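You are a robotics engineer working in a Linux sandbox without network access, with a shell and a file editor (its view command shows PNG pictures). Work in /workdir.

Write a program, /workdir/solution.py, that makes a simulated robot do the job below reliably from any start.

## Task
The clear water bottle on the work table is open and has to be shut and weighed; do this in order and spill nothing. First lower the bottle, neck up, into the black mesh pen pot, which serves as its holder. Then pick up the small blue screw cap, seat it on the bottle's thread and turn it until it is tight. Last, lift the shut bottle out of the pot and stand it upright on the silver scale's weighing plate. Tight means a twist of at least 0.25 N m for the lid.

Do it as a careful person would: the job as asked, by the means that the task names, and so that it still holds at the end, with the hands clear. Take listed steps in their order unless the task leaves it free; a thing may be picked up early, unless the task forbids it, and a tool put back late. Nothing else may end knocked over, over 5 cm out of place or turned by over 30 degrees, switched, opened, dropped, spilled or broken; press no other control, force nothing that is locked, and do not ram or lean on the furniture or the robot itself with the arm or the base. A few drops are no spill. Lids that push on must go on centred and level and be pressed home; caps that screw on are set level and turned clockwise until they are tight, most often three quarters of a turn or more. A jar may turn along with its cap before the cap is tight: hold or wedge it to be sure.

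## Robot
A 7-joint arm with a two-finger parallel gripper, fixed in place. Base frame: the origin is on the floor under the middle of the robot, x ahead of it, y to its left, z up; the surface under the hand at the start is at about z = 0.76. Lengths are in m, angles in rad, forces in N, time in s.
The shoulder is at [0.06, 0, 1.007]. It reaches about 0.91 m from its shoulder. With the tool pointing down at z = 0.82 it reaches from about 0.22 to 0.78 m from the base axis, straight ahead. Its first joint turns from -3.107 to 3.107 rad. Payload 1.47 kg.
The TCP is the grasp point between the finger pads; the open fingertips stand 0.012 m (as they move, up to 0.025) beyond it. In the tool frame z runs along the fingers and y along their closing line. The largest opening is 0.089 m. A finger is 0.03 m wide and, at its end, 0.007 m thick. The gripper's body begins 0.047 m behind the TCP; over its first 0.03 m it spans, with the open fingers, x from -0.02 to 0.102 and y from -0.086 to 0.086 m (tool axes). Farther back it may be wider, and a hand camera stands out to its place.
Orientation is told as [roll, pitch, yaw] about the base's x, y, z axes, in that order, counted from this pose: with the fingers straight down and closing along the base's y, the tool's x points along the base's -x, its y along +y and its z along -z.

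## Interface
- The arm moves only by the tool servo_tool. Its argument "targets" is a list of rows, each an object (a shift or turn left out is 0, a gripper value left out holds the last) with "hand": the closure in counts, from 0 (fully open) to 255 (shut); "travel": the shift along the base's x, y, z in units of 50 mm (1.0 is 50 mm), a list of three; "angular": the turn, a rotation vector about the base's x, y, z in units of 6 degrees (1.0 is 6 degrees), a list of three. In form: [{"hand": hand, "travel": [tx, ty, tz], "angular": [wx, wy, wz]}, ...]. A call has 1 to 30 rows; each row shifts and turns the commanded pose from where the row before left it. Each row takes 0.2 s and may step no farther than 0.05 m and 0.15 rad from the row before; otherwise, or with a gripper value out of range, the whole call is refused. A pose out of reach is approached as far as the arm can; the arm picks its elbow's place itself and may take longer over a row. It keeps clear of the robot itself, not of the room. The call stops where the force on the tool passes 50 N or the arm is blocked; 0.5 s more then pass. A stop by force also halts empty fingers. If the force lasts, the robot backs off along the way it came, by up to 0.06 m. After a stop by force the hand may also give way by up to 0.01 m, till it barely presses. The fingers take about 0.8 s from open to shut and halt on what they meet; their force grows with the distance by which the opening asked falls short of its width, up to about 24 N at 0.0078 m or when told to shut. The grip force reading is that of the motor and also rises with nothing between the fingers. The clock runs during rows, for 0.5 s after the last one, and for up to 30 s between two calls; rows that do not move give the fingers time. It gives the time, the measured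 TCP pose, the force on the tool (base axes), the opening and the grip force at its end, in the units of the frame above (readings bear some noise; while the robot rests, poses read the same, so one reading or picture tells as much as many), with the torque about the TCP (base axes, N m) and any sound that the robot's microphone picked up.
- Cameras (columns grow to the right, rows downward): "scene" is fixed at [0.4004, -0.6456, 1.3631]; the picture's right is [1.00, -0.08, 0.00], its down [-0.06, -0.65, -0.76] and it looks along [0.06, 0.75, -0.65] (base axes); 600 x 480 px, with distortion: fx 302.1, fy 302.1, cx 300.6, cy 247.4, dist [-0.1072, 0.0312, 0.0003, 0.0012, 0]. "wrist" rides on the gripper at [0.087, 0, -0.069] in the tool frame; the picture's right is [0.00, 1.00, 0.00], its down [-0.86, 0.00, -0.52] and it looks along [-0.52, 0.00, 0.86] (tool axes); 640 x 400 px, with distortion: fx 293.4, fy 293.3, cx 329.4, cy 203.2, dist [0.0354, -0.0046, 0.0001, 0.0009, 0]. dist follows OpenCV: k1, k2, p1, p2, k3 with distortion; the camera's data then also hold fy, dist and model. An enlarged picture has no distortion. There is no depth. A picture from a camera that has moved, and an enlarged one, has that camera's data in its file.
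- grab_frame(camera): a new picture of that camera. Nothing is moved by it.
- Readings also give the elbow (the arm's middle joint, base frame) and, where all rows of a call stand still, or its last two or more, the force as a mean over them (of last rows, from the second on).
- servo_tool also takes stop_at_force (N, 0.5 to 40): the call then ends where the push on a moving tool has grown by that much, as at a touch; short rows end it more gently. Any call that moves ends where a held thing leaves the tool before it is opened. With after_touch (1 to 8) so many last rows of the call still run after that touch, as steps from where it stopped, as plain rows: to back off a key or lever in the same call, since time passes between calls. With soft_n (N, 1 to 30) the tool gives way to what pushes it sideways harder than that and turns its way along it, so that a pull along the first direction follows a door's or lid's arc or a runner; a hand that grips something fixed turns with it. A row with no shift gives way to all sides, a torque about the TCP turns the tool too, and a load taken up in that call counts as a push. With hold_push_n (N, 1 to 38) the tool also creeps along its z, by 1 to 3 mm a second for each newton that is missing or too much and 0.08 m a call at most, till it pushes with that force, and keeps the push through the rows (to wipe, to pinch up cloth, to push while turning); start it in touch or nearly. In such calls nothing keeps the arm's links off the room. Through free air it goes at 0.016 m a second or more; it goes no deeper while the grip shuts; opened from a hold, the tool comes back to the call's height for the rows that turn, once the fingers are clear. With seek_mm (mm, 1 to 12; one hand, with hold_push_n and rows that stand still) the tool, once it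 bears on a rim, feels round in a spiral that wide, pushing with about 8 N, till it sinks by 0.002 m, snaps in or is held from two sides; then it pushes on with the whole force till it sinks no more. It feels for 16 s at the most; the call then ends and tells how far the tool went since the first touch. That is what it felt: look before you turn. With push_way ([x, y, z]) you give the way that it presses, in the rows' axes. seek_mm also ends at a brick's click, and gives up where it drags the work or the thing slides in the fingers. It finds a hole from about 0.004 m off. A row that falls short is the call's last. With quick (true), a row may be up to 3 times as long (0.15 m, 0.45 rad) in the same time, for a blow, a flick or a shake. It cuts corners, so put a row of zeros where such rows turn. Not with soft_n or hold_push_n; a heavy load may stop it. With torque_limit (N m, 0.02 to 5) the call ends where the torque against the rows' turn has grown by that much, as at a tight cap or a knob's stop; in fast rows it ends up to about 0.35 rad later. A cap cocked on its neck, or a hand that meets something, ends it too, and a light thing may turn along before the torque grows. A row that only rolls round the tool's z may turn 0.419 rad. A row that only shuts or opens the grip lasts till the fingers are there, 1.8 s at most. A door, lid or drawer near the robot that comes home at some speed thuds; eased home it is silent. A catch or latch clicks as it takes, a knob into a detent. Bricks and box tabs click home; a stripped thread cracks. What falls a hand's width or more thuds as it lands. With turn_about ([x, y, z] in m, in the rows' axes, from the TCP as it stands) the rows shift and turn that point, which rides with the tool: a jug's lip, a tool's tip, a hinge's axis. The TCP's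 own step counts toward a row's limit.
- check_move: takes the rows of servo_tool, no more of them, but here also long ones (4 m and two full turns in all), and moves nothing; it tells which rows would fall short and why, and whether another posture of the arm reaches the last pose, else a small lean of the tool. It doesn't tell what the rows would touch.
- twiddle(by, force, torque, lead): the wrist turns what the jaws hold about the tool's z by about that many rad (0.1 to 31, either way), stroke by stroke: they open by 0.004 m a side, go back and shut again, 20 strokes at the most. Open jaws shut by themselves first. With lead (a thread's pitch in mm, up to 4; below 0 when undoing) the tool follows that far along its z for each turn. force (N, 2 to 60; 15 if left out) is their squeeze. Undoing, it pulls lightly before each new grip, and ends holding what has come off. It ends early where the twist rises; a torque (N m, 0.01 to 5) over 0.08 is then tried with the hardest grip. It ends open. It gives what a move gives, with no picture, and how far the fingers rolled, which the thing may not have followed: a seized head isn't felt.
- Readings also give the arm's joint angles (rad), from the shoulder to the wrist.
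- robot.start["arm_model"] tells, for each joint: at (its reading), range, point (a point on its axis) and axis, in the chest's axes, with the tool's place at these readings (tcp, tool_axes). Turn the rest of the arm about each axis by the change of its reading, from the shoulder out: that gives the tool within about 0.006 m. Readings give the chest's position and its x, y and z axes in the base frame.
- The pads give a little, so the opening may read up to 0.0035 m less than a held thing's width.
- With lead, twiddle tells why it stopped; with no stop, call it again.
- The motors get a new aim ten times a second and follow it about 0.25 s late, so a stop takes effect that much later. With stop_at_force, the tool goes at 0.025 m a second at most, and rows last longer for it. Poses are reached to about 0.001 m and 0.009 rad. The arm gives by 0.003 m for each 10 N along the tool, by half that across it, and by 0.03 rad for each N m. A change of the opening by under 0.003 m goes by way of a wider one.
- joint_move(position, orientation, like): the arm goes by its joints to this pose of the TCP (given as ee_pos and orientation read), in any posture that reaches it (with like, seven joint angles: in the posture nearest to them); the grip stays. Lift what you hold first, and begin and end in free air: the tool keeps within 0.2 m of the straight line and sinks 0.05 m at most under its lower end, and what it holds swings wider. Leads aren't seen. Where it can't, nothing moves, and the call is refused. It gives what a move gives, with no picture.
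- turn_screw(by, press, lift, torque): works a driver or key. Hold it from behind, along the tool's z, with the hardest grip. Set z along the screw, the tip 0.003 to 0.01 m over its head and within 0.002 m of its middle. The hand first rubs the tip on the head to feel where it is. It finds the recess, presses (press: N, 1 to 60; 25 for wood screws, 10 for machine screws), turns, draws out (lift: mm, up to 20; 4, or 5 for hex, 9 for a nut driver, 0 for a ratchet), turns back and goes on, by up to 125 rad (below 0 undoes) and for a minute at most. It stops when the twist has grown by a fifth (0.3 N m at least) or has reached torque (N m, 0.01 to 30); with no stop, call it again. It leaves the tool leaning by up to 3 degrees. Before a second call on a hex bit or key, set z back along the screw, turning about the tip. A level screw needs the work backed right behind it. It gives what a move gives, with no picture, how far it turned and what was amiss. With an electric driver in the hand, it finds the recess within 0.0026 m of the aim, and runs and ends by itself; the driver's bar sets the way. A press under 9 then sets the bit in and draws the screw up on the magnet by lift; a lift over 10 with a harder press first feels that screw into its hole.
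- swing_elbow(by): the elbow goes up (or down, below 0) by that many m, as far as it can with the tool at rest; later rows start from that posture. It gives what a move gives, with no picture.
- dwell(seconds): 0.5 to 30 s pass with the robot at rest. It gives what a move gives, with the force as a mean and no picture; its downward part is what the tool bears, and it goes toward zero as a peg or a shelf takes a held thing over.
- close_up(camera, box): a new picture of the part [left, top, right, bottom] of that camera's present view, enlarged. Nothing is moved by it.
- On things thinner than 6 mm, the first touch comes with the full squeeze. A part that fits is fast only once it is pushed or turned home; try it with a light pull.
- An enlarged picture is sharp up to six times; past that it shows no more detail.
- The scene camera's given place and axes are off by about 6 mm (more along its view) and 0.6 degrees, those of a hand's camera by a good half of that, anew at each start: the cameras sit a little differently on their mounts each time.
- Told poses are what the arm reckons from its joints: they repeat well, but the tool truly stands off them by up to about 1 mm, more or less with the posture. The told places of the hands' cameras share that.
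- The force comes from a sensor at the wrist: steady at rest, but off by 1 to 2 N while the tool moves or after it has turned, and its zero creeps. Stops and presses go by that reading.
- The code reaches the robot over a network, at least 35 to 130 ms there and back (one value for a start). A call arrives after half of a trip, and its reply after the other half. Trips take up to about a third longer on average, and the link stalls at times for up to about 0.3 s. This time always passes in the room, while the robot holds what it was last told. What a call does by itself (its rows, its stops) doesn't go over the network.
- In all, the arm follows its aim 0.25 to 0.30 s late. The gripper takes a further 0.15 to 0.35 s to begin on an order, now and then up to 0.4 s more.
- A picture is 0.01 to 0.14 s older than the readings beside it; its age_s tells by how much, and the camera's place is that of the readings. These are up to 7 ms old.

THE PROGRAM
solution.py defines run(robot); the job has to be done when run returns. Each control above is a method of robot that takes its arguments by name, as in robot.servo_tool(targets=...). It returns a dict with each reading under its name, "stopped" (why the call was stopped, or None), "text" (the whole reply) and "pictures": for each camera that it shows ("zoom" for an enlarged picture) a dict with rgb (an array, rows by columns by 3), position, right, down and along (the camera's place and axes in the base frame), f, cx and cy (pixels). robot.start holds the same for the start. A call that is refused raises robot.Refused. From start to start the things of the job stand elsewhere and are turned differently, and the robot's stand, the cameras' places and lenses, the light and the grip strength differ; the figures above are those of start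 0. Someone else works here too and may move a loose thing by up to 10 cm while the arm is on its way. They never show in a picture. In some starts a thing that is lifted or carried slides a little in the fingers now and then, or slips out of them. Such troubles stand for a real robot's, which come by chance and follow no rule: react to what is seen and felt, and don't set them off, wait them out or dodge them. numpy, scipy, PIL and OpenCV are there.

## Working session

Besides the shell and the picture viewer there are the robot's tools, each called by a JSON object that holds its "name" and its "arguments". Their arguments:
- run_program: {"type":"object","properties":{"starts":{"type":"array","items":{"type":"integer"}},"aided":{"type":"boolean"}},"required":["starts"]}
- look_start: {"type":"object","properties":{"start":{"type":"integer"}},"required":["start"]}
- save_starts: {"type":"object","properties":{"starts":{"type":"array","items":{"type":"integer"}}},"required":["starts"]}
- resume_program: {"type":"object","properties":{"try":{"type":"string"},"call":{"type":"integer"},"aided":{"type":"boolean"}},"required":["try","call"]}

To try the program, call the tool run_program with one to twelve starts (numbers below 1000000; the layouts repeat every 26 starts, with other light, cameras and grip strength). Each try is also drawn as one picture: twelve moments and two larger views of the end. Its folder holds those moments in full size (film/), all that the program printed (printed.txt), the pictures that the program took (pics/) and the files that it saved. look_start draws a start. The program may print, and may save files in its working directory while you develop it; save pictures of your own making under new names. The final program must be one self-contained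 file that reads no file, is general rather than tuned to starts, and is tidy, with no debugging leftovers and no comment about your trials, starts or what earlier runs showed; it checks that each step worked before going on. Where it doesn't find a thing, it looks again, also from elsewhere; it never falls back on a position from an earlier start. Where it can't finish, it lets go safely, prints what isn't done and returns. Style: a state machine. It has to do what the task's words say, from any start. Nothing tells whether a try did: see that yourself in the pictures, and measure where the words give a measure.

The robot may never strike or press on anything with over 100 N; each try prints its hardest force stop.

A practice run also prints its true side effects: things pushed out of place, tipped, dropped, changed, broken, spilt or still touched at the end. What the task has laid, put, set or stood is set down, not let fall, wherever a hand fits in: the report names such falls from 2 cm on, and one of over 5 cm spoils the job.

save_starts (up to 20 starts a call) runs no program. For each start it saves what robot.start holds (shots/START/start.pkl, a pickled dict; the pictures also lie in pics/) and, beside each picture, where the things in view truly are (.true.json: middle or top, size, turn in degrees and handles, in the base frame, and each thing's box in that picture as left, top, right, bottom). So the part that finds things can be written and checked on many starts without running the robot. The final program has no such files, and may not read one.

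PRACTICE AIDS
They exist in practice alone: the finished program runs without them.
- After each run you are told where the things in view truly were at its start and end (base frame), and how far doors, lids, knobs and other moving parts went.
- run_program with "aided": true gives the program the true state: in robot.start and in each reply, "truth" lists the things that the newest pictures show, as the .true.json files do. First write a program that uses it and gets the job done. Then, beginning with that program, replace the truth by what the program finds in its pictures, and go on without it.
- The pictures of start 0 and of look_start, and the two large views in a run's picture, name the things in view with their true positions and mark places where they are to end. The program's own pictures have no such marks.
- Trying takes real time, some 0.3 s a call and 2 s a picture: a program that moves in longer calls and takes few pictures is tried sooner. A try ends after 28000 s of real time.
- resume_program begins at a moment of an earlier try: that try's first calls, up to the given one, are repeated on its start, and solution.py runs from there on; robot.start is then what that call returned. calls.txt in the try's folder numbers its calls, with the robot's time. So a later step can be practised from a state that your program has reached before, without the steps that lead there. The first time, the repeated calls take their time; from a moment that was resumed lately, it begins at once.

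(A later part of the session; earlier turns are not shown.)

{"name": "run_program", "arguments": {"starts": [99,102,104,105,106,107,108,109,110,111,112,113]}}

```text
start 99: the program ran to its end; ended at 307 s after 283 calls; force stops 0; side effects: pen pot was pushed out of place; picture: runs/034_start99/film.png
truly, at the start (base frame, m): water bottle middle [0.018, 0.618, 0.866], turned 145.0 degrees; pen pot middle [0.159, 0.603, 0.809], turned -29.0 degrees; kitchen scale pan top [0.38, 0.429, 0.778], turned 0.0 degrees; kraft box lid lip middle [-0.18, 0.658, 0.824], turned to 79.0 degrees (shut 90.0, open 0.0); kraft box left lip tab middle [-0.267, 0.674, 0.821], turned to 90.0 degrees (shut 90.0, open 0.0); kraft box front wall middle [-0.18, 0.664, 0.801], turned to 90.5 degrees (shut 90.0, open 0.0); kraft box lid middle [-0.18, 0.72, 0.843], turned to 90.6 degrees (shut 90.0, open 0.0); kraft box left lid flap middle [-0.272, 0.72, 0.827], turned to 77.0 degrees (shut 90.0, open 0.0)
truly, at the end (base frame, m): water bottle middle [0.22, 0.377, 0.87], turned -165.0 degrees; pen pot middle [0.216, 0.378, 0.809], turned -70.0 degrees; kitchen scale pan top [0.38, 0.429, 0.778], turned 0.0 degrees; lid middle [0.22, 0.377, 0.975], turned -38.0 degrees
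truly, parts that move: kraft box lid lip turns from 90 (shut) to 0 (open) degrees: 79 at the start, 79 to 79 on the way, 79 at the end; kraft box left lip tab turns from 90 (shut) to 0 (open) degrees: 90 at the start, 90 to 90 on the way, 90 at the end; kraft box front wall turns from 90 (shut) to 0 (open) degrees: 90.5 at the start, 90.5 to 90.5 on the way, 90.5 at the end; kraft box lid turns from 90 (shut) to 0 (open) degrees: 90.6 at the start, 90.6 to 90.6 on the way, 90.6 at the end; kraft box left lid flap turns from 90 (shut) to 0 (open) degrees: 77 at the start, 77 to 77 on the way, 77 at the end; kraft box right lip tab turns from 90 (shut) to 0 (open) degrees: 90 at the start, 90 to 90 on the way, 90 at the end; kraft box right lid flap turns from 90 (shut) to 0 (open) degrees: 77 at the start, 77 to 77 on the way, 77 at the end; kraft box right side wall turns from 90 (shut) to 0 (open) degrees: 90 at the start, 90 to 90 on the way, 90 at the end
seat_cap: stopped in row 10: the held thing left the tool; the commanded pose is now the measured one
seat_cap: the bottle is not where it was
take_cap: the cap is not where it was
take_cap: the cap is not where it was
take_cap: the cap is not where it was
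take_cap: the cap is not where it was
take_cap: the cap is not where it was
take_cap: the cap is not where it was
take_cap: the cap is not where it was
Not done: the cap is not on its thread; the cap is not run down; the cap is not tight; the bottle is not on the scale.

start 102: the program ran to its end; ended at 216 s after 194 calls; force stops 0; side effects: none; picture: runs/034_start102/film.png
truly, at the start (base frame, m): water bottle middle [-0.006, 0.55, 0.866], turned 2.0 degrees; pen pot middle [0.192, 0.595, 0.809], turned -11.0 degrees; kitchen scale pan top [0.38, 0.412, 0.778], turned 0.0 degrees; kitchen scale middle [0.38, 0.394, 0.769], turned 0.0 degrees; lid middle [0.1, 0.324, 0.766], turned 0.0 degrees; kitchen scale tare button middle [0.435, 0.308, 0.779], slid to -0.0 (shut 0.0, open 0.002)
truly, at the end (base frame, m): water bottle middle [0.193, 0.597, 0.87], turned -21.0 degrees; pen pot middle [0.192, 0.595, 0.809], turned -11.0 degrees; kitchen scale pan top [0.38, 0.412, 0.778], turned 0.0 degrees
truly, parts that move: kitchen scale tare button slides from 0 (shut) to 2 (open) mm: -0 at the start, -0 to -0 on the way, -0 at the end; kraft box right lip tab turns from 90 (shut) to 0 (open) degrees: 90 at the start, 90 to 90 on the way, 90 at the end; kraft box right lid flap turns from 90 (shut) to 0 (open) degrees: 77 at the start, 77 to 77 on the way, 77 at the end; kraft box lid lip turns from 90 (shut) to 0 (open) degrees: 79 at the start, 79 to 79 on the way, 79 at the end; kraft box right side wall turns from 90 (shut) to 0 (open) degrees: 90 at the start, 90 to 90 on the way, 90 at the end; kraft box lid turns from 90 (shut) to 0 (open) degrees: 90.6 at the start, 90.6 to 90.6 on the way, 90.6 at the end; kraft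 box front wall turns from 90 (shut) to 0 (open) degrees: 90.5 at the start, 90.5 to 90.5 on the way, 90.5 at the end; kraft box left lid flap turns from 90 (shut) to 0 (open) degrees: 77 at the start, 77 to 77 on the way, 77 at the end
seat_cap: stopped in row 10: the held thing left the tool; the commanded pose is now the measured one
take_cap: the cap is not where it was
take_cap: the cap is not where it was
take_cap: the cap is not where it was
take_cap: the cap is not where it was
take_cap: the cap is not where it was
take_cap: the cap is not where it was
take_cap: the cap is not where it was
take_cap: the cap is not where it was
take_cap: the cap is not where it was
Not done: the cap is not on its thread; the cap is not run down; the cap is not tight; the bottle is not on the scale.

start 104: the program ran to its end; ended at 179 s after 131 calls; force stops 0; side effects: none; picture: runs/034_start104/film.png
truly, at the start (base frame, m): water bottle middle [0.528, 0.033, 0.866], turned -120.0 degrees; pen pot middle [0.628, -0.111, 0.809], turned -57.0 degrees; kitchen scale pan top [0.343, -0.38, 0.778], turned -90.0 degrees
truly, at the end (base frame, m): water bottle middle [0.342, -0.381, 0.884], turned 168.0 degrees; pen pot middle [0.63, -0.112, 0.809], turned -61.0 degrees; lid middle [0.342, -0.381, 0.988], turned 38.0 degrees; kitchen scale middle [0.325, -0.38, 0.769], turned -90.0 degrees; kitchen scale tare button middle [0.239, -0.435, 0.779], slid to -0.0 (shut 0.0, open 0.002)
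truly, parts that move: kraft box right lip tab turns from 90 (shut) to 0 (open) degrees: 90 at the start, 90 to 90 on the way, 90 at the end; kraft box right lid flap turns from 90 (shut) to 0 (open) degrees: 77 at the start, 77 to 77 on the way, 77 at the end; kraft box lid lip turns from 90 (shut) to 0 (open) degrees: 79 at the start, 79 to 79 on the way, 79 at the end; kraft box lid turns from 90 (shut) to 0 (open) degrees: 90.6 at the start, 90.6 to 90.6 on the way, 90.6 at the end; kraft box right side wall turns from 90 (shut) to 0 (open) degrees: 90 at the start, 90 to 90 on the way, 90 at the end; kraft box front wall turns from 90 (shut) to 0 (open) degrees: 90.5 at the start, 90.5 to 90.5 on the way, 90.5 at the end; kraft box left lid flap turns from 90 (shut) to 0 (open) degrees: 77 at the start, 77 to 77 on the way, 77 at the end; kraft box left lip tab turns from 90 (shut) to 0 (open) degrees: 90 at the start, 90 to 90 on the way, 90 at the end
Done: the bottle is shut tight and stands on the scale.

start 105: the program ran to its end; ended at 168 s after 128 calls; force stops 0; side effects: none; picture: runs/034_start105/film.png
truly, at the start (base frame, m): water bottle middle [0.355, 0.449, 0.866], turned 13.0 degrees; pen pot middle [0.61, 0.304, 0.809], turned -59.0 degrees; kitchen scale pan top [0.583, 0.046, 0.778], turned -45.0 degrees; kitchen scale tare button middle [0.549, -0.066, 0.779], slid to -0.0 (shut 0.0, open 0.002); kitchen scale middle [0.571, 0.033, 0.769], turned -45.0 degrees; lid middle [0.323, 0.182, 0.766], turned -45.0 degrees
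truly, at the end (base frame, m): water bottle middle [0.583, 0.048, 0.884], turned -58.0 degrees; pen pot middle [0.612, 0.304, 0.809], turned -61.0 degrees; lid middle [0.583, 0.048, 0.988], turned 76.0 degrees; kitchen scale middle [0.571, 0.033, 0.769], turned -45.0 degrees; kitchen scale tare button middle [0.549, -0.066, 0.779], slid to -0.0 (shut 0.0, open 0.002); top blank left front flap middle [0.879, -0.023, 0.783], turned to -0.0 degrees (shut 90.0, open 0.0); third blank left front flap middle [0.88, -0.021, 0.781], turned to -0.0 degrees (shut 90.0, open 0.0); eleventh blank left front flap middle [0.875, -0.016, 0.775], turned to -0.0 degrees (shut 90.0, open 0.0); twenty-ninth blank left front flap middle [0.859, -0.013, 0.761], turned to 0.0 degrees (shut 90.0, open 0.0); nineteenth blank left front flap middle [0.869, -0.011, 0.769], turned to -0.0 degrees (shut 90.0, open 0.0); twenty-sixth blank left front flap middle [0.864, -0.007, 0.763], turned to 0.0 degrees (shut 90.0, open 0.0); seventh blank left front flap middle [0.879, -0.019, 0.778], turned to -0.0 degrees (shut 90.0, open 0.0); fifteenth blank left front flap middle [0.874, -0.014, 0.772], turned to -0.0 degrees (shut 90.0, open 0.0); twenty-second blank left front flap middle [0.869, -0.008, 0.767], turned to -0.0 degrees (shut 90.0, open 0.0)
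truly, parts that move: kitchen scale tare button slides from 0 (shut) to 2 (open) mm: -0 at the start, -0 to -0 on the way, -0 at the end; kraft box right lip tab turns from 90 (shut) to 0 (open) degrees: 90 at the start, 90 to 90 on the way, 90 at the end; kraft box lid lip turns from 90 (shut) to 0 (open) degrees: 79 at the start, 79 to 79 on the way, 79 at the end; kraft box right lid flap turns from 90 (shut) to 0 (open) degrees: 77 at the start, 77 to 77 on the way, 77 at the end; kraft box lid turns from 90 (shut) to 0 (open) degrees: 90.6 at the start, 90.6 to 90.6 on the way, 90.6 at the end; kraft box front wall turns from 90 (shut) to 0 (open) degrees: 90.5 at the start, 90.5 to 90.5 on the way, 90.5 at the end; kraft box right side wall turns from 90 (shut) to 0 (open) degrees: 90 at the start, 90 to 90 on the way, 90 at the end; kraft box left lid flap turns from 90 (shut) to 0 (open) degrees: 77 at the start, 77 to 77 on the way, 77 at the end
Done: the bottle is shut tight and stands on the scale.

start 106: the program ran to its end; ended at 183 s after 136 calls; force stops 0; side effects: none; picture: runs/034_start106/film.png
truly, at the start (base frame, m): water bottle middle [0.06, 0.589, 0.866], turned -143.0 degrees; pen pot middle [0.283, 0.556, 0.809], turned -124.0 degrees; kitchen scale pan top [0.38, 0.378, 0.778], turned 0.0 degrees; kitchen scale middle [0.38, 0.36, 0.769], turned 0.0 degrees; kitchen scale tare button middle [0.435, 0.274, 0.779], slid to -0.0 (shut 0.0, open 0.002)
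truly, at the end (base frame, m): water bottle middle [0.38, 0.376, 0.884], turned 160.0 degrees; pen pot middle [0.283, 0.557, 0.809], turned -126.0 degrees; kitchen scale pan top [0.38, 0.378, 0.778], turned 0.0 degrees; lid middle [0.38, 0.376, 0.988], turned 120.0 degrees; kitchen scale middle [0.38, 0.36, 0.769], turned 0.0 degrees; kitchen scale tare button middle [0.435, 0.274, 0.779], slid to -0.0 (shut 0.0, open 0.002)
truly, parts that move: kitchen scale tare button slides from 0 (shut) to 2 (open) mm: -0 at the start, -0 to -0 on the way, -0 at the end; kraft box right lip tab turns from 90 (shut) to 0 (open) degrees: 90 at the start, 90 to 90 on the way, 90 at the end; kraft box right lid flap turns from 90 (shut) to 0 (open) degrees: 77 at the start, 77 to 77 on the way, 77 at the end; kraft box right side wall turns from 90 (shut) to 0 (open) degrees: 90 at the start, 90 to 90 on the way, 90 at the end; kraft box lid turns from 90 (shut) to 0 (open) degrees: 90.6 at the start, 90.6 to 90.6 on the way, 90.6 at the end; kraft box lid lip turns from 90 (shut) to 0 (open) degrees: 79 at the start, 79 to 79 on the way, 79 at the end; kraft box front wall turns from 90 (shut) to 0 (open) degrees: 90.5 at the start, 90.5 to 90.5 on the way, 90.5 at the end; kraft box left lid flap turns from 90 (shut) to 0 (open) degrees: 77 at the start, 77 to 77 on the way, 77 at the end
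Done: the bottle is shut tight and stands on the scale.

start 107: the program ran to its end; ended at 176 s after 127 calls; force stops 0; side effects: none; picture: runs/034_start107/film.png
truly, at the start (base frame, m): water bottle middle [0.584, 0.061, 0.866], turned -135.0 degrees; pen pot middle [0.607, -0.176, 0.809], turned -100.0 degrees; kitchen scale pan top [0.468, -0.38, 0.778], turned -90.0 degrees; lid middle [0.38, -0.1, 0.766], turned -90.0 degrees
truly, at the end (base frame, m): water bottle middle [0.467, -0.377, 0.884], turned 157.0 degrees; pen pot middle [0.607, -0.175, 0.809], turned -102.0 degrees; kitchen scale pan top [0.468, -0.38, 0.778], turned -90.0 degrees; lid middle [0.467, -0.377, 0.988], turned 34.0 degrees; kitchen scale middle [0.45, -0.38, 0.769], turned -90.0 degrees; kitchen scale tare button middle [0.364, -0.435, 0.779], slid to -0.0 (shut 0.0, open 0.002); top blank left front flap middle [0.555, -0.638, 0.783], turned to -0.0 degrees (shut 90.0, open 0.0); eleventh blank left front flap middle [0.557, -0.63, 0.775], turned to -0.0 degrees (shut 90.0, open 0.0); nineteenth blank left front flap middle [0.557, -0.623, 0.769], turned to -0.0 degrees (shut 90.0, open 0.0); twenty-sixth blank left front flap middle [0.556, -0.616, 0.763], turned to 0.0 degrees (shut 90.0, open 0.0)
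truly, parts that move: kraft box lid lip turns from 90 (shut) to 0 (open) degrees: 79 at the start, 79 to 79 on the way, 79 at the end; kraft box right lid flap turns from 90 (shut) to 0 (open) degrees: 77 at the start, 77 to 77 on the way, 77 at the end; kraft box lid turns from 90 (shut) to 0 (open) degrees: 90.6 at the start, 90.6 to 90.6 on the way, 90.6 at the end; kraft box front wall turns from 90 (shut) to 0 (open) degrees: 90.5 at the start, 90.5 to 90.5 on the way, 90.5 at the end; kraft box left lip tab turns from 90 (shut) to 0 (open) degrees: 90 at the start, 90 to 90 on the way, 90 at the end; kraft box left lid flap turns from 90 (shut) to 0 (open) degrees: 77 at the start, 77 to 77 on the way, 77 at the end; kraft box left side wall turns from 90 (shut) to 0 (open) degrees: 90 at the start, 90 to 90 on the way, 90 at the end; kraft box right lip tab turns from 90 (shut) to 0 (open) degrees: 90 at the start, 90 to 90 on the way, 90 at the end
Done: the bottle is shut tight and stands on the scale.

start 108: the program ran to its end; ended at 191 s after 133 calls; force stops 0; side effects: none; picture: runs/034_start108/film.png
truly, at the start (base frame, m): water bottle middle [0.6, -0.003, 0.866], turned 159.0 degrees; pen pot middle [0.732, -0.139, 0.809], turned 145.0 degrees; kitchen scale pan top [0.468, -0.49, 0.778], turned -90.0 degrees; kraft box lid lip middle [0.697, 0.07, 0.824], turned to 79.0 degrees (shut 90.0, open 0.0); kraft box front wall middle [0.703, 0.07, 0.801], turned to 90.5 degrees (shut 90.0, open 0.0); kraft box right lip tab middle [0.713, -0.018, 0.821], turned to 90.0 degrees (shut 90.0, open 0.0); kraft box lid middle [0.759, 0.07, 0.843], turned to 90.6 degrees (shut 90.0, open 0.0)
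truly, at the end (base frame, m): water bottle middle [0.467, -0.49, 0.884], turned 102.0 degrees; pen pot middle [0.733, -0.139, 0.809], turned 143.0 degrees; lid middle [0.467, -0.49, 0.988], turned 33.0 degrees; kitchen scale middle [0.45, -0.49, 0.769], turned -90.0 degrees; kitchen scale tare button middle [0.364, -0.545, 0.779], slid to -0.0 (shut 0.0, open 0.002); top blank left front flap middle [0.505, -0.638, 0.783], turned to -0.0 degrees (shut 90.0, open 0.0); third blank left front flap middle [0.507, -0.637, 0.781], turned to -0.0 degrees (shut 90.0, open 0.0); fourth blank left front flap middle [0.506, -0.637, 0.781], turned to -0.0 degrees (shut 90.0, open 0.0); sixth blank left front flap middle [0.506, -0.636, 0.779], turned to -0.0 degrees (shut 90.0, open 0.0); seventh blank left front flap middle [0.507, -0.635, 0.778], turned to -0.0 degrees (shut 90.0, open 0.0); eleventh blank left front flap middle [0.507, -0.63, 0.775], turned to -0.0 degrees (shut 90.0, open 0.0); thirteenth blank left front flap middle [0.507, -0.63, 0.774], turned to -0.0 degrees (shut 90.0, open 0.0); fifteenth blank left front flap middle [0.508, -0.628, 0.772], turned to -0.0 degrees (shut 90.0, open 0.0); sixteenth blank left front flap middle [0.507, -0.628, 0.771], turned to -0.0 degrees (shut 90.0, open 0.0); nineteenth blank left front flap middle [0.507, -0.623, 0.769], turned to -0.0 degrees (shut 90.0, open 0.0); twentieth blank left front flap middle [0.507, -0.623, 0.768], turned to -0.0 degrees (shut 90.0, open 0.0)
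truly, parts that move: kraft box lid lip turns from 90 (shut) to 0 (open) degrees: 79 at the start, 79 to 79 on the way, 79 at the end; kraft box front wall turns from 90 (shut) to 0 (open) degrees: 90.5 at the start, 90.5 to 90.5 on the way, 90.5 at the end; kraft box right lip tab turns from 90 (shut) to 0 (open) degrees: 90 at the start, 90 to 90 on the way, 90 at the end; kraft box lid turns from 90 (shut) to 0 (open) degrees: 90.6 at the start, 90.6 to 90.6 on the way, 90.6 at the end; kraft box right lid flap turns from 90 (shut) to 0 (open) degrees: 77 at the start, 77 to 77 on the way, 77 at the end; kraft box right side wall turns from 90 (shut) to 0 (open) degrees: 90 at the start, 90 to 90 on the way, 90 at the end; kraft box left lid flap turns from 90 (shut) to 0 (open) degrees: 77 at the start, 77 to 77 on the way, 77 at the end; kraft box left lip tab turns from 90 (shut) to 0 (open) degrees: 90 at the start, 90 to 90 on the way, 90 at the end
Done: the bottle is shut tight and stands on the scale.

start 109: the program ran to its end; ended at 197 s after 140 calls; force stops 0; side effects: none; picture: runs/034_start109/film.png
truly, at the start (base frame, m): water bottle middle [0.025, 0.626, 0.866], turned 108.0 degrees; pen pot middle [0.094, 0.74, 0.809], turned 76.0 degrees; kitchen scale pan top [0.454, 0.518, 0.778], turned 0.0 degrees
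truly, at the end (base frame, m): water bottle middle [0.456, 0.516, 0.884], turned 50.0 degrees; pen pot middle [0.095, 0.741, 0.809], turned 74.0 degrees; kitchen scale pan top [0.454, 0.518, 0.778], turned 0.0 degrees; lid middle [0.456, 0.516, 0.988], turned 95.0 degrees; kitchen scale middle [0.454, 0.5, 0.769], turned 0.0 degrees; kitchen scale tare button middle [0.509, 0.414, 0.779], slid to -0.0 (shut 0.0, open 0.002); top blank left front flap middle [0.638, 0.556, 0.783], turned to -0.0 degrees (shut 90.0, open 0.0); third blank left front flap middle [0.637, 0.557, 0.781], turned to -0.0 degrees (shut 90.0, open 0.0); seventh blank left front flap middle [0.635, 0.558, 0.778], turned to -0.0 degrees (shut 90.0, open 0.0); eleventh blank left front flap middle [0.63, 0.557, 0.775], turned to -0.0 degrees (shut 90.0, open 0.0); nineteenth blank left front flap middle [0.623, 0.557, 0.769], turned to -0.0 degrees (shut 90.0, open 0.0); fifteenth blank left front flap middle [0.628, 0.558, 0.772], turned to -0.0 degrees (shut 90.0, open 0.0); twenty-second blank left front flap middle [0.62, 0.558, 0.767], turned to -0.0 degrees (shut 90.0, open 0.0); twenty-sixth blank left front flap middle [0.616, 0.556, 0.763], turned to 0.0 degrees (shut 90.0, open 0.0); twenty-ninth blank left front flap middle [0.617, 0.548, 0.761], turned to 0.0 degrees (shut 90.0, open 0.0); top blank left side wall middle [0.645, 0.654, 0.783], turned to -0.0 degrees (shut 90.0, open 0.0)
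truly, parts that move: kraft box right lip tab turns from 90 (shut) to 0 (open) degrees: 90 at the start, 90 to 90 on the way, 90 at the end; kraft box lid lip turns from 90 (shut) to 0 (open) degrees: 79 at the start, 79 to 79 on the way, 79 at the end; kraft box right lid flap turns from 90 (shut) to 0 (open) degrees: 77 at the start, 77 to 77 on the way, 77 at the end; kraft box lid turns from 90 (shut) to 0 (open) degrees: 90.6 at the start, 90.6 to 90.6 on the way, 90.6 at the end; kraft box front wall turns from 90 (shut) to 0 (open) degrees: 90.5 at the start, 90.5 to 90.5 on the way, 90.5 at the end; kraft box right side wall turns from 90 (shut) to 0 (open) degrees: 90 at the start, 90 to 90 on the way, 90 at the end; kraft box left lid flap turns from 90 (shut) to 0 (open) degrees: 77 at the start, 77 to 77 on the way, 77 at the end; kraft box left lip tab turns from 90 (shut) to 0 (open) degrees: 90 at the start, 90 to 90 on the way, 90 at the end
Done: the bottle is shut tight and stands on the scale.

start 110: the program ran to its end; ended at 252 s after 270 calls; force stops 0; side effects: pen pot was pushed out of place; picture: runs/034_start110/film.png
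truly, at the start (base frame, m): water bottle middle [0.171, 0.519, 0.866], turned -112.0 degrees; pen pot middle [-0.001, 0.528, 0.809], turned -147.0 degrees; kitchen scale pan top [0.38, 0.413, 0.778], turned 0.0 degrees; lid middle [0.1, 0.325, 0.766], turned 0.0 degrees; kitchen scale middle [0.38, 0.395, 0.769], turned 0.0 degrees; kitchen scale tare button middle [0.435, 0.309, 0.779], slid to -0.0 (shut 0.0, open 0.002)
truly, at the end (base frame, m): water bottle middle [0.198, 0.31, 0.87], turned -42.0 degrees; pen pot middle [0.194, 0.313, 0.809], turned 166.0 degrees; kitchen scale pan top [0.38, 0.413, 0.778], turned 0.0 degrees; lid middle [0.198, 0.31, 0.975], turned 0.0 degrees
truly, parts that move: kitchen scale tare button slides from 0 (shut) to 2 (open) mm: -0 at the start, -0 to -0 on the way, -0 at the end; kraft box right lip tab turns from 90 (shut) to 0 (open) degrees: 90 at the start, 90 to 90 on the way, 90 at the end; kraft box right lid flap turns from 90 (shut) to 0 (open) degrees: 77 at the start, 77 to 77 on the way, 77 at the end; kraft box right side wall turns from 90 (shut) to 0 (open) degrees: 90 at the start, 90 to 90 on the way, 90 at the end; kraft box right back flap turns from 90 (shut) to 0 (open) degrees: 94 at the start, 94 to 94 on the way, 94 at the end; kraft box right front flap turns from 90 (shut) to 0 (open) degrees: 90 at the start, 90 to 90 on the way, 90 at the end; kraft box lid lip turns from 90 (shut) to 0 (open) degrees: 79 at the start, 79 to 79 on the way, 79 at the end; kraft box lid turns from 90 (shut) to 0 (open) degrees: 90.6 at the start, 90.6 to 90.6 on the way, 90.6 at the end
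seat_cap: the bottle is not where it was
take_cap: the cap is not where it was
take_cap: the cap is not where it was
take_cap: the cap is not where it was
take_cap: the cap is not where it was
take_cap: the cap is not where it was
take_cap: the cap is not where it was
take_cap: the cap is not where it was
take_cap: the cap is not where it was
take_cap: the cap is not where it was
Not done: the cap is not on its thread; the cap is not run down; the cap is not tight; the bottle is not on the scale.

start 111: the program ran to its end; ended at 185 s after 135 calls; force stops 0; side effects: none; picture: runs/034_start111/film.png
truly, at the start (base frame, m): water bottle middle [0.078, 0.548, 0.866], turned 118.0 degrees; pen pot middle [0.084, 0.667, 0.809], turned 69.0 degrees; kitchen scale pan top [0.43, 0.44, 0.778], turned 0.0 degrees; kitchen scale tare button middle [0.485, 0.336, 0.779], slid to -0.0 (shut 0.0, open 0.002); kitchen scale middle [0.43, 0.422, 0.769], turned 0.0 degrees; lid middle [0.15, 0.352, 0.766], turned 0.0 degrees
truly, at the end (base frame, m): water bottle middle [0.429, 0.44, 0.884], turned 67.0 degrees; pen pot middle [0.083, 0.669, 0.809], turned 66.0 degrees; kitchen scale pan top [0.43, 0.44, 0.778], turned 0.0 degrees; lid middle [0.429, 0.44, 0.988], turned 132.0 degrees; kitchen scale middle [0.43, 0.422, 0.769], turned 0.0 degrees; kitchen scale tare button middle [0.485, 0.336, 0.779], slid to -0.0 (shut 0.0, open 0.002); top blank left front flap middle [0.688, 0.606, 0.783], turned to -0.0 degrees (shut 90.0, open 0.0); twenty-ninth blank left front flap middle [0.667, 0.598, 0.761], turned to 0.0 degrees (shut 90.0, open 0.0); eleventh blank left front flap middle [0.68, 0.607, 0.775], turned to -0.0 degrees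 (shut 90.0, open 0.0); nineteenth blank left front flap middle [0.673, 0.607, 0.769], turned to -0.0 degrees (shut 90.0, open 0.0); twenty-sixth blank left front flap middle [0.666, 0.606, 0.763], turned to 0.0 degrees (shut 90.0, open 0.0)
truly, parts that move: kitchen scale tare button slides from 0 (shut) to 2 (open) mm: -0 at the start, -0 to -0 on the way, -0 at the end; kraft box right lip tab turns from 90 (shut) to 0 (open) degrees: 90 at the start, 90 to 90 on the way, 90 at the end; kraft box right lid flap turns from 90 (shut) to 0 (open) degrees: 77 at the start, 77 to 77 on the way, 77 at the end; kraft box lid lip turns from 90 (shut) to 0 (open) degrees: 79 at the start, 79 to 79 on the way, 79 at the end; kraft box right side wall turns from 90 (shut) to 0 (open) degrees: 90 at the start, 90 to 90 on the way, 90 at the end; kraft box lid turns from 90 (shut) to 0 (open) degrees: 90.6 at the start, 90.6 to 90.6 on the way, 90.6 at the end; kraft box front wall turns from 90 (shut) to 0 (open) degrees: 90.5 at the start, 90.5 to 90.5 on the way, 90.5 at the end; kraft box left lid flap turns from 90 (shut) to 0 (open) degrees: 77 at the start, 77 to 77 on the way, 77 at the end
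Done: the bottle is shut tight and stands on the scale.

start 112: the program ran to its end; ended at 281 s after 217 calls; force stops 0; side effects: none; picture: runs/034_start112/film.png
truly, at the start (base frame, m): water bottle middle [0.564, 0.067, 0.866], turned 104.0 degrees; pen pot middle [0.552, -0.117, 0.809], turned -69.0 degrees; kitchen scale pan top [0.389, -0.38, 0.778], turned -90.0 degrees; lid middle [0.301, -0.1, 0.766], turned -90.0 degrees; kraft box right lip tab middle [0.634, 0.092, 0.821], turned to 90.0 degrees (shut 90.0, open 0.0)
truly, at the end (base frame, m): water bottle middle [0.39, -0.379, 0.884], turned 43.0 degrees; pen pot middle [0.555, -0.117, 0.809], turned -73.0 degrees; lid middle [0.39, -0.379, 0.988], turned -53.0 degrees; kitchen scale middle [0.371, -0.38, 0.769], turned -90.0 degrees; kitchen scale tare button middle [0.285, -0.435, 0.779], slid to -0.0 (shut 0.0, open 0.002); top blank left front flap middle [0.505, -0.638, 0.783], turned to -0.0 degrees (shut 90.0, open 0.0); third blank left front flap middle [0.507, -0.637, 0.781], turned to -0.0 degrees (shut 90.0, open 0.0); eleventh blank left front flap middle [0.507, -0.63, 0.775], turned to -0.0 degrees (shut 90.0, open 0.0); nineteenth blank left front flap middle [0.507, -0.623, 0.769], turned to -0.0 degrees (shut 90.0, open 0.0); seventh blank left front flap middle [0.507, -0.635, 0.778], turned to -0.0 degrees (shut 90.0, open 0.0); twenty-sixth blank left front flap middle [0.506, -0.616, 0.763], turned to 0.0 degrees (shut 90.0, open 0.0); twenty-ninth blank left front flap middle [0.497, -0.617, 0.761], turned to 0.0 degrees (shut 90.0, open 0.0); fifteenth blank left front flap middle [0.508, -0.628, 0.772], turned to -0.0 degrees (shut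 90.0, open 0.0); twenty-second blank left front flap middle [0.508, -0.62, 0.767], turned to -0.0 degrees (shut 90.0, open 0.0)
truly, parts that move: kraft box right lip tab turns from 90 (shut) to 0 (open) degrees: 90 at the start, 90 to 90 on the way, 90 at the end; kraft box right lid flap turns from 90 (shut) to 0 (open) degrees: 77 at the start, 77 to 77 on the way, 77 at the end; kraft box lid lip turns from 90 (shut) to 0 (open) degrees: 79 at the start, 79 to 79 on the way, 79 at the end; kraft box lid turns from 90 (shut) to 0 (open) degrees: 90.6 at the start, 90.6 to 90.6 on the way, 90.6 at the end; kraft box right side wall turns from 90 (shut) to 0 (open) degrees: 90 at the start, 90 to 90 on the way, 90 at the end; kraft box front wall turns from 90 (shut) to 0 (open) degrees: 90.5 at the start, 90.5 to 90.5 on the way, 90.5 at the end; kraft box left lid flap turns from 90 (shut) to 0 (open) degrees: 77 at the start, 77 to 77 on the way, 77 at the end; kraft box left lip tab turns from 90 (shut) to 0 (open) degrees: 90 at the start, 90 to 90 on the way, 90 at the end
take_bottle: the bottle did not come up with the hand
seat_cap: stopped in row 13: the held thing left the tool; the commanded pose is now the measured one
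seat_cap: stopped in row 3: the held thing left the tool; the commanded pose is now the measured one
Done: the bottle is shut tight and stands on the scale.

start 113: the program ran to its end; ended at 184 s after 128 calls; force stops 0; side effects: none; picture: runs/034_start113/film.png
truly, at the start (base frame, m): water bottle middle [0.035, 0.609, 0.866], turned 89.0 degrees; pen pot middle [0.132, 0.582, 0.809], turned 88.0 degrees; kitchen scale pan top [0.38, 0.384, 0.778], turned 0.0 degrees; lid middle [0.1, 0.296, 0.766], turned 0.0 degrees
truly, at the end (base frame, m): water bottle middle [0.376, 0.386, 0.884], turned 27.0 degrees; pen pot middle [0.132, 0.583, 0.809], turned 86.0 degrees; kitchen scale pan top [0.38, 0.384, 0.778], turned 0.0 degrees; lid middle [0.376, 0.386, 0.988], turned 117.0 degrees; kitchen scale middle [0.38, 0.366, 0.769], turned 0.0 degrees; kitchen scale tare button middle [0.435, 0.28, 0.779], slid to -0.0 (shut 0.0, open 0.002)
truly, parts that move: kraft box right lid flap turns from 90 (shut) to 0 (open) degrees: 77 at the start, 77 to 77 on the way, 77 at the end; kraft box right lip tab turns from 90 (shut) to 0 (open) degrees: 90 at the start, 90 to 90 on the way, 90 at the end; kraft box right side wall turns from 90 (shut) to 0 (open) degrees: 90 at the start, 90 to 90 on the way, 90 at the end; kraft box lid turns from 90 (shut) to 0 (open) degrees: 90.6 at the start, 90.6 to 90.6 on the way, 90.6 at the end; kraft box lid lip turns from 90 (shut) to 0 (open) degrees: 79 at the start, 79 to 79 on the way, 79 at the end; kraft box front wall turns from 90 (shut) to 0 (open) degrees: 90.5 at the start, 90.5 to 90.5 on the way, 90.5 at the end; kraft box left lid flap turns from 90 (shut) to 0 (open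) degrees: 77 at the start, 77 to 77 on the way, 77 at the end; kraft box right front flap turns from 90 (shut) to 0 (open) degrees: 90 at the start, 90 to 90 on the way, 90 at the end
Done: the bottle is shut tight and stands on the scale.
```

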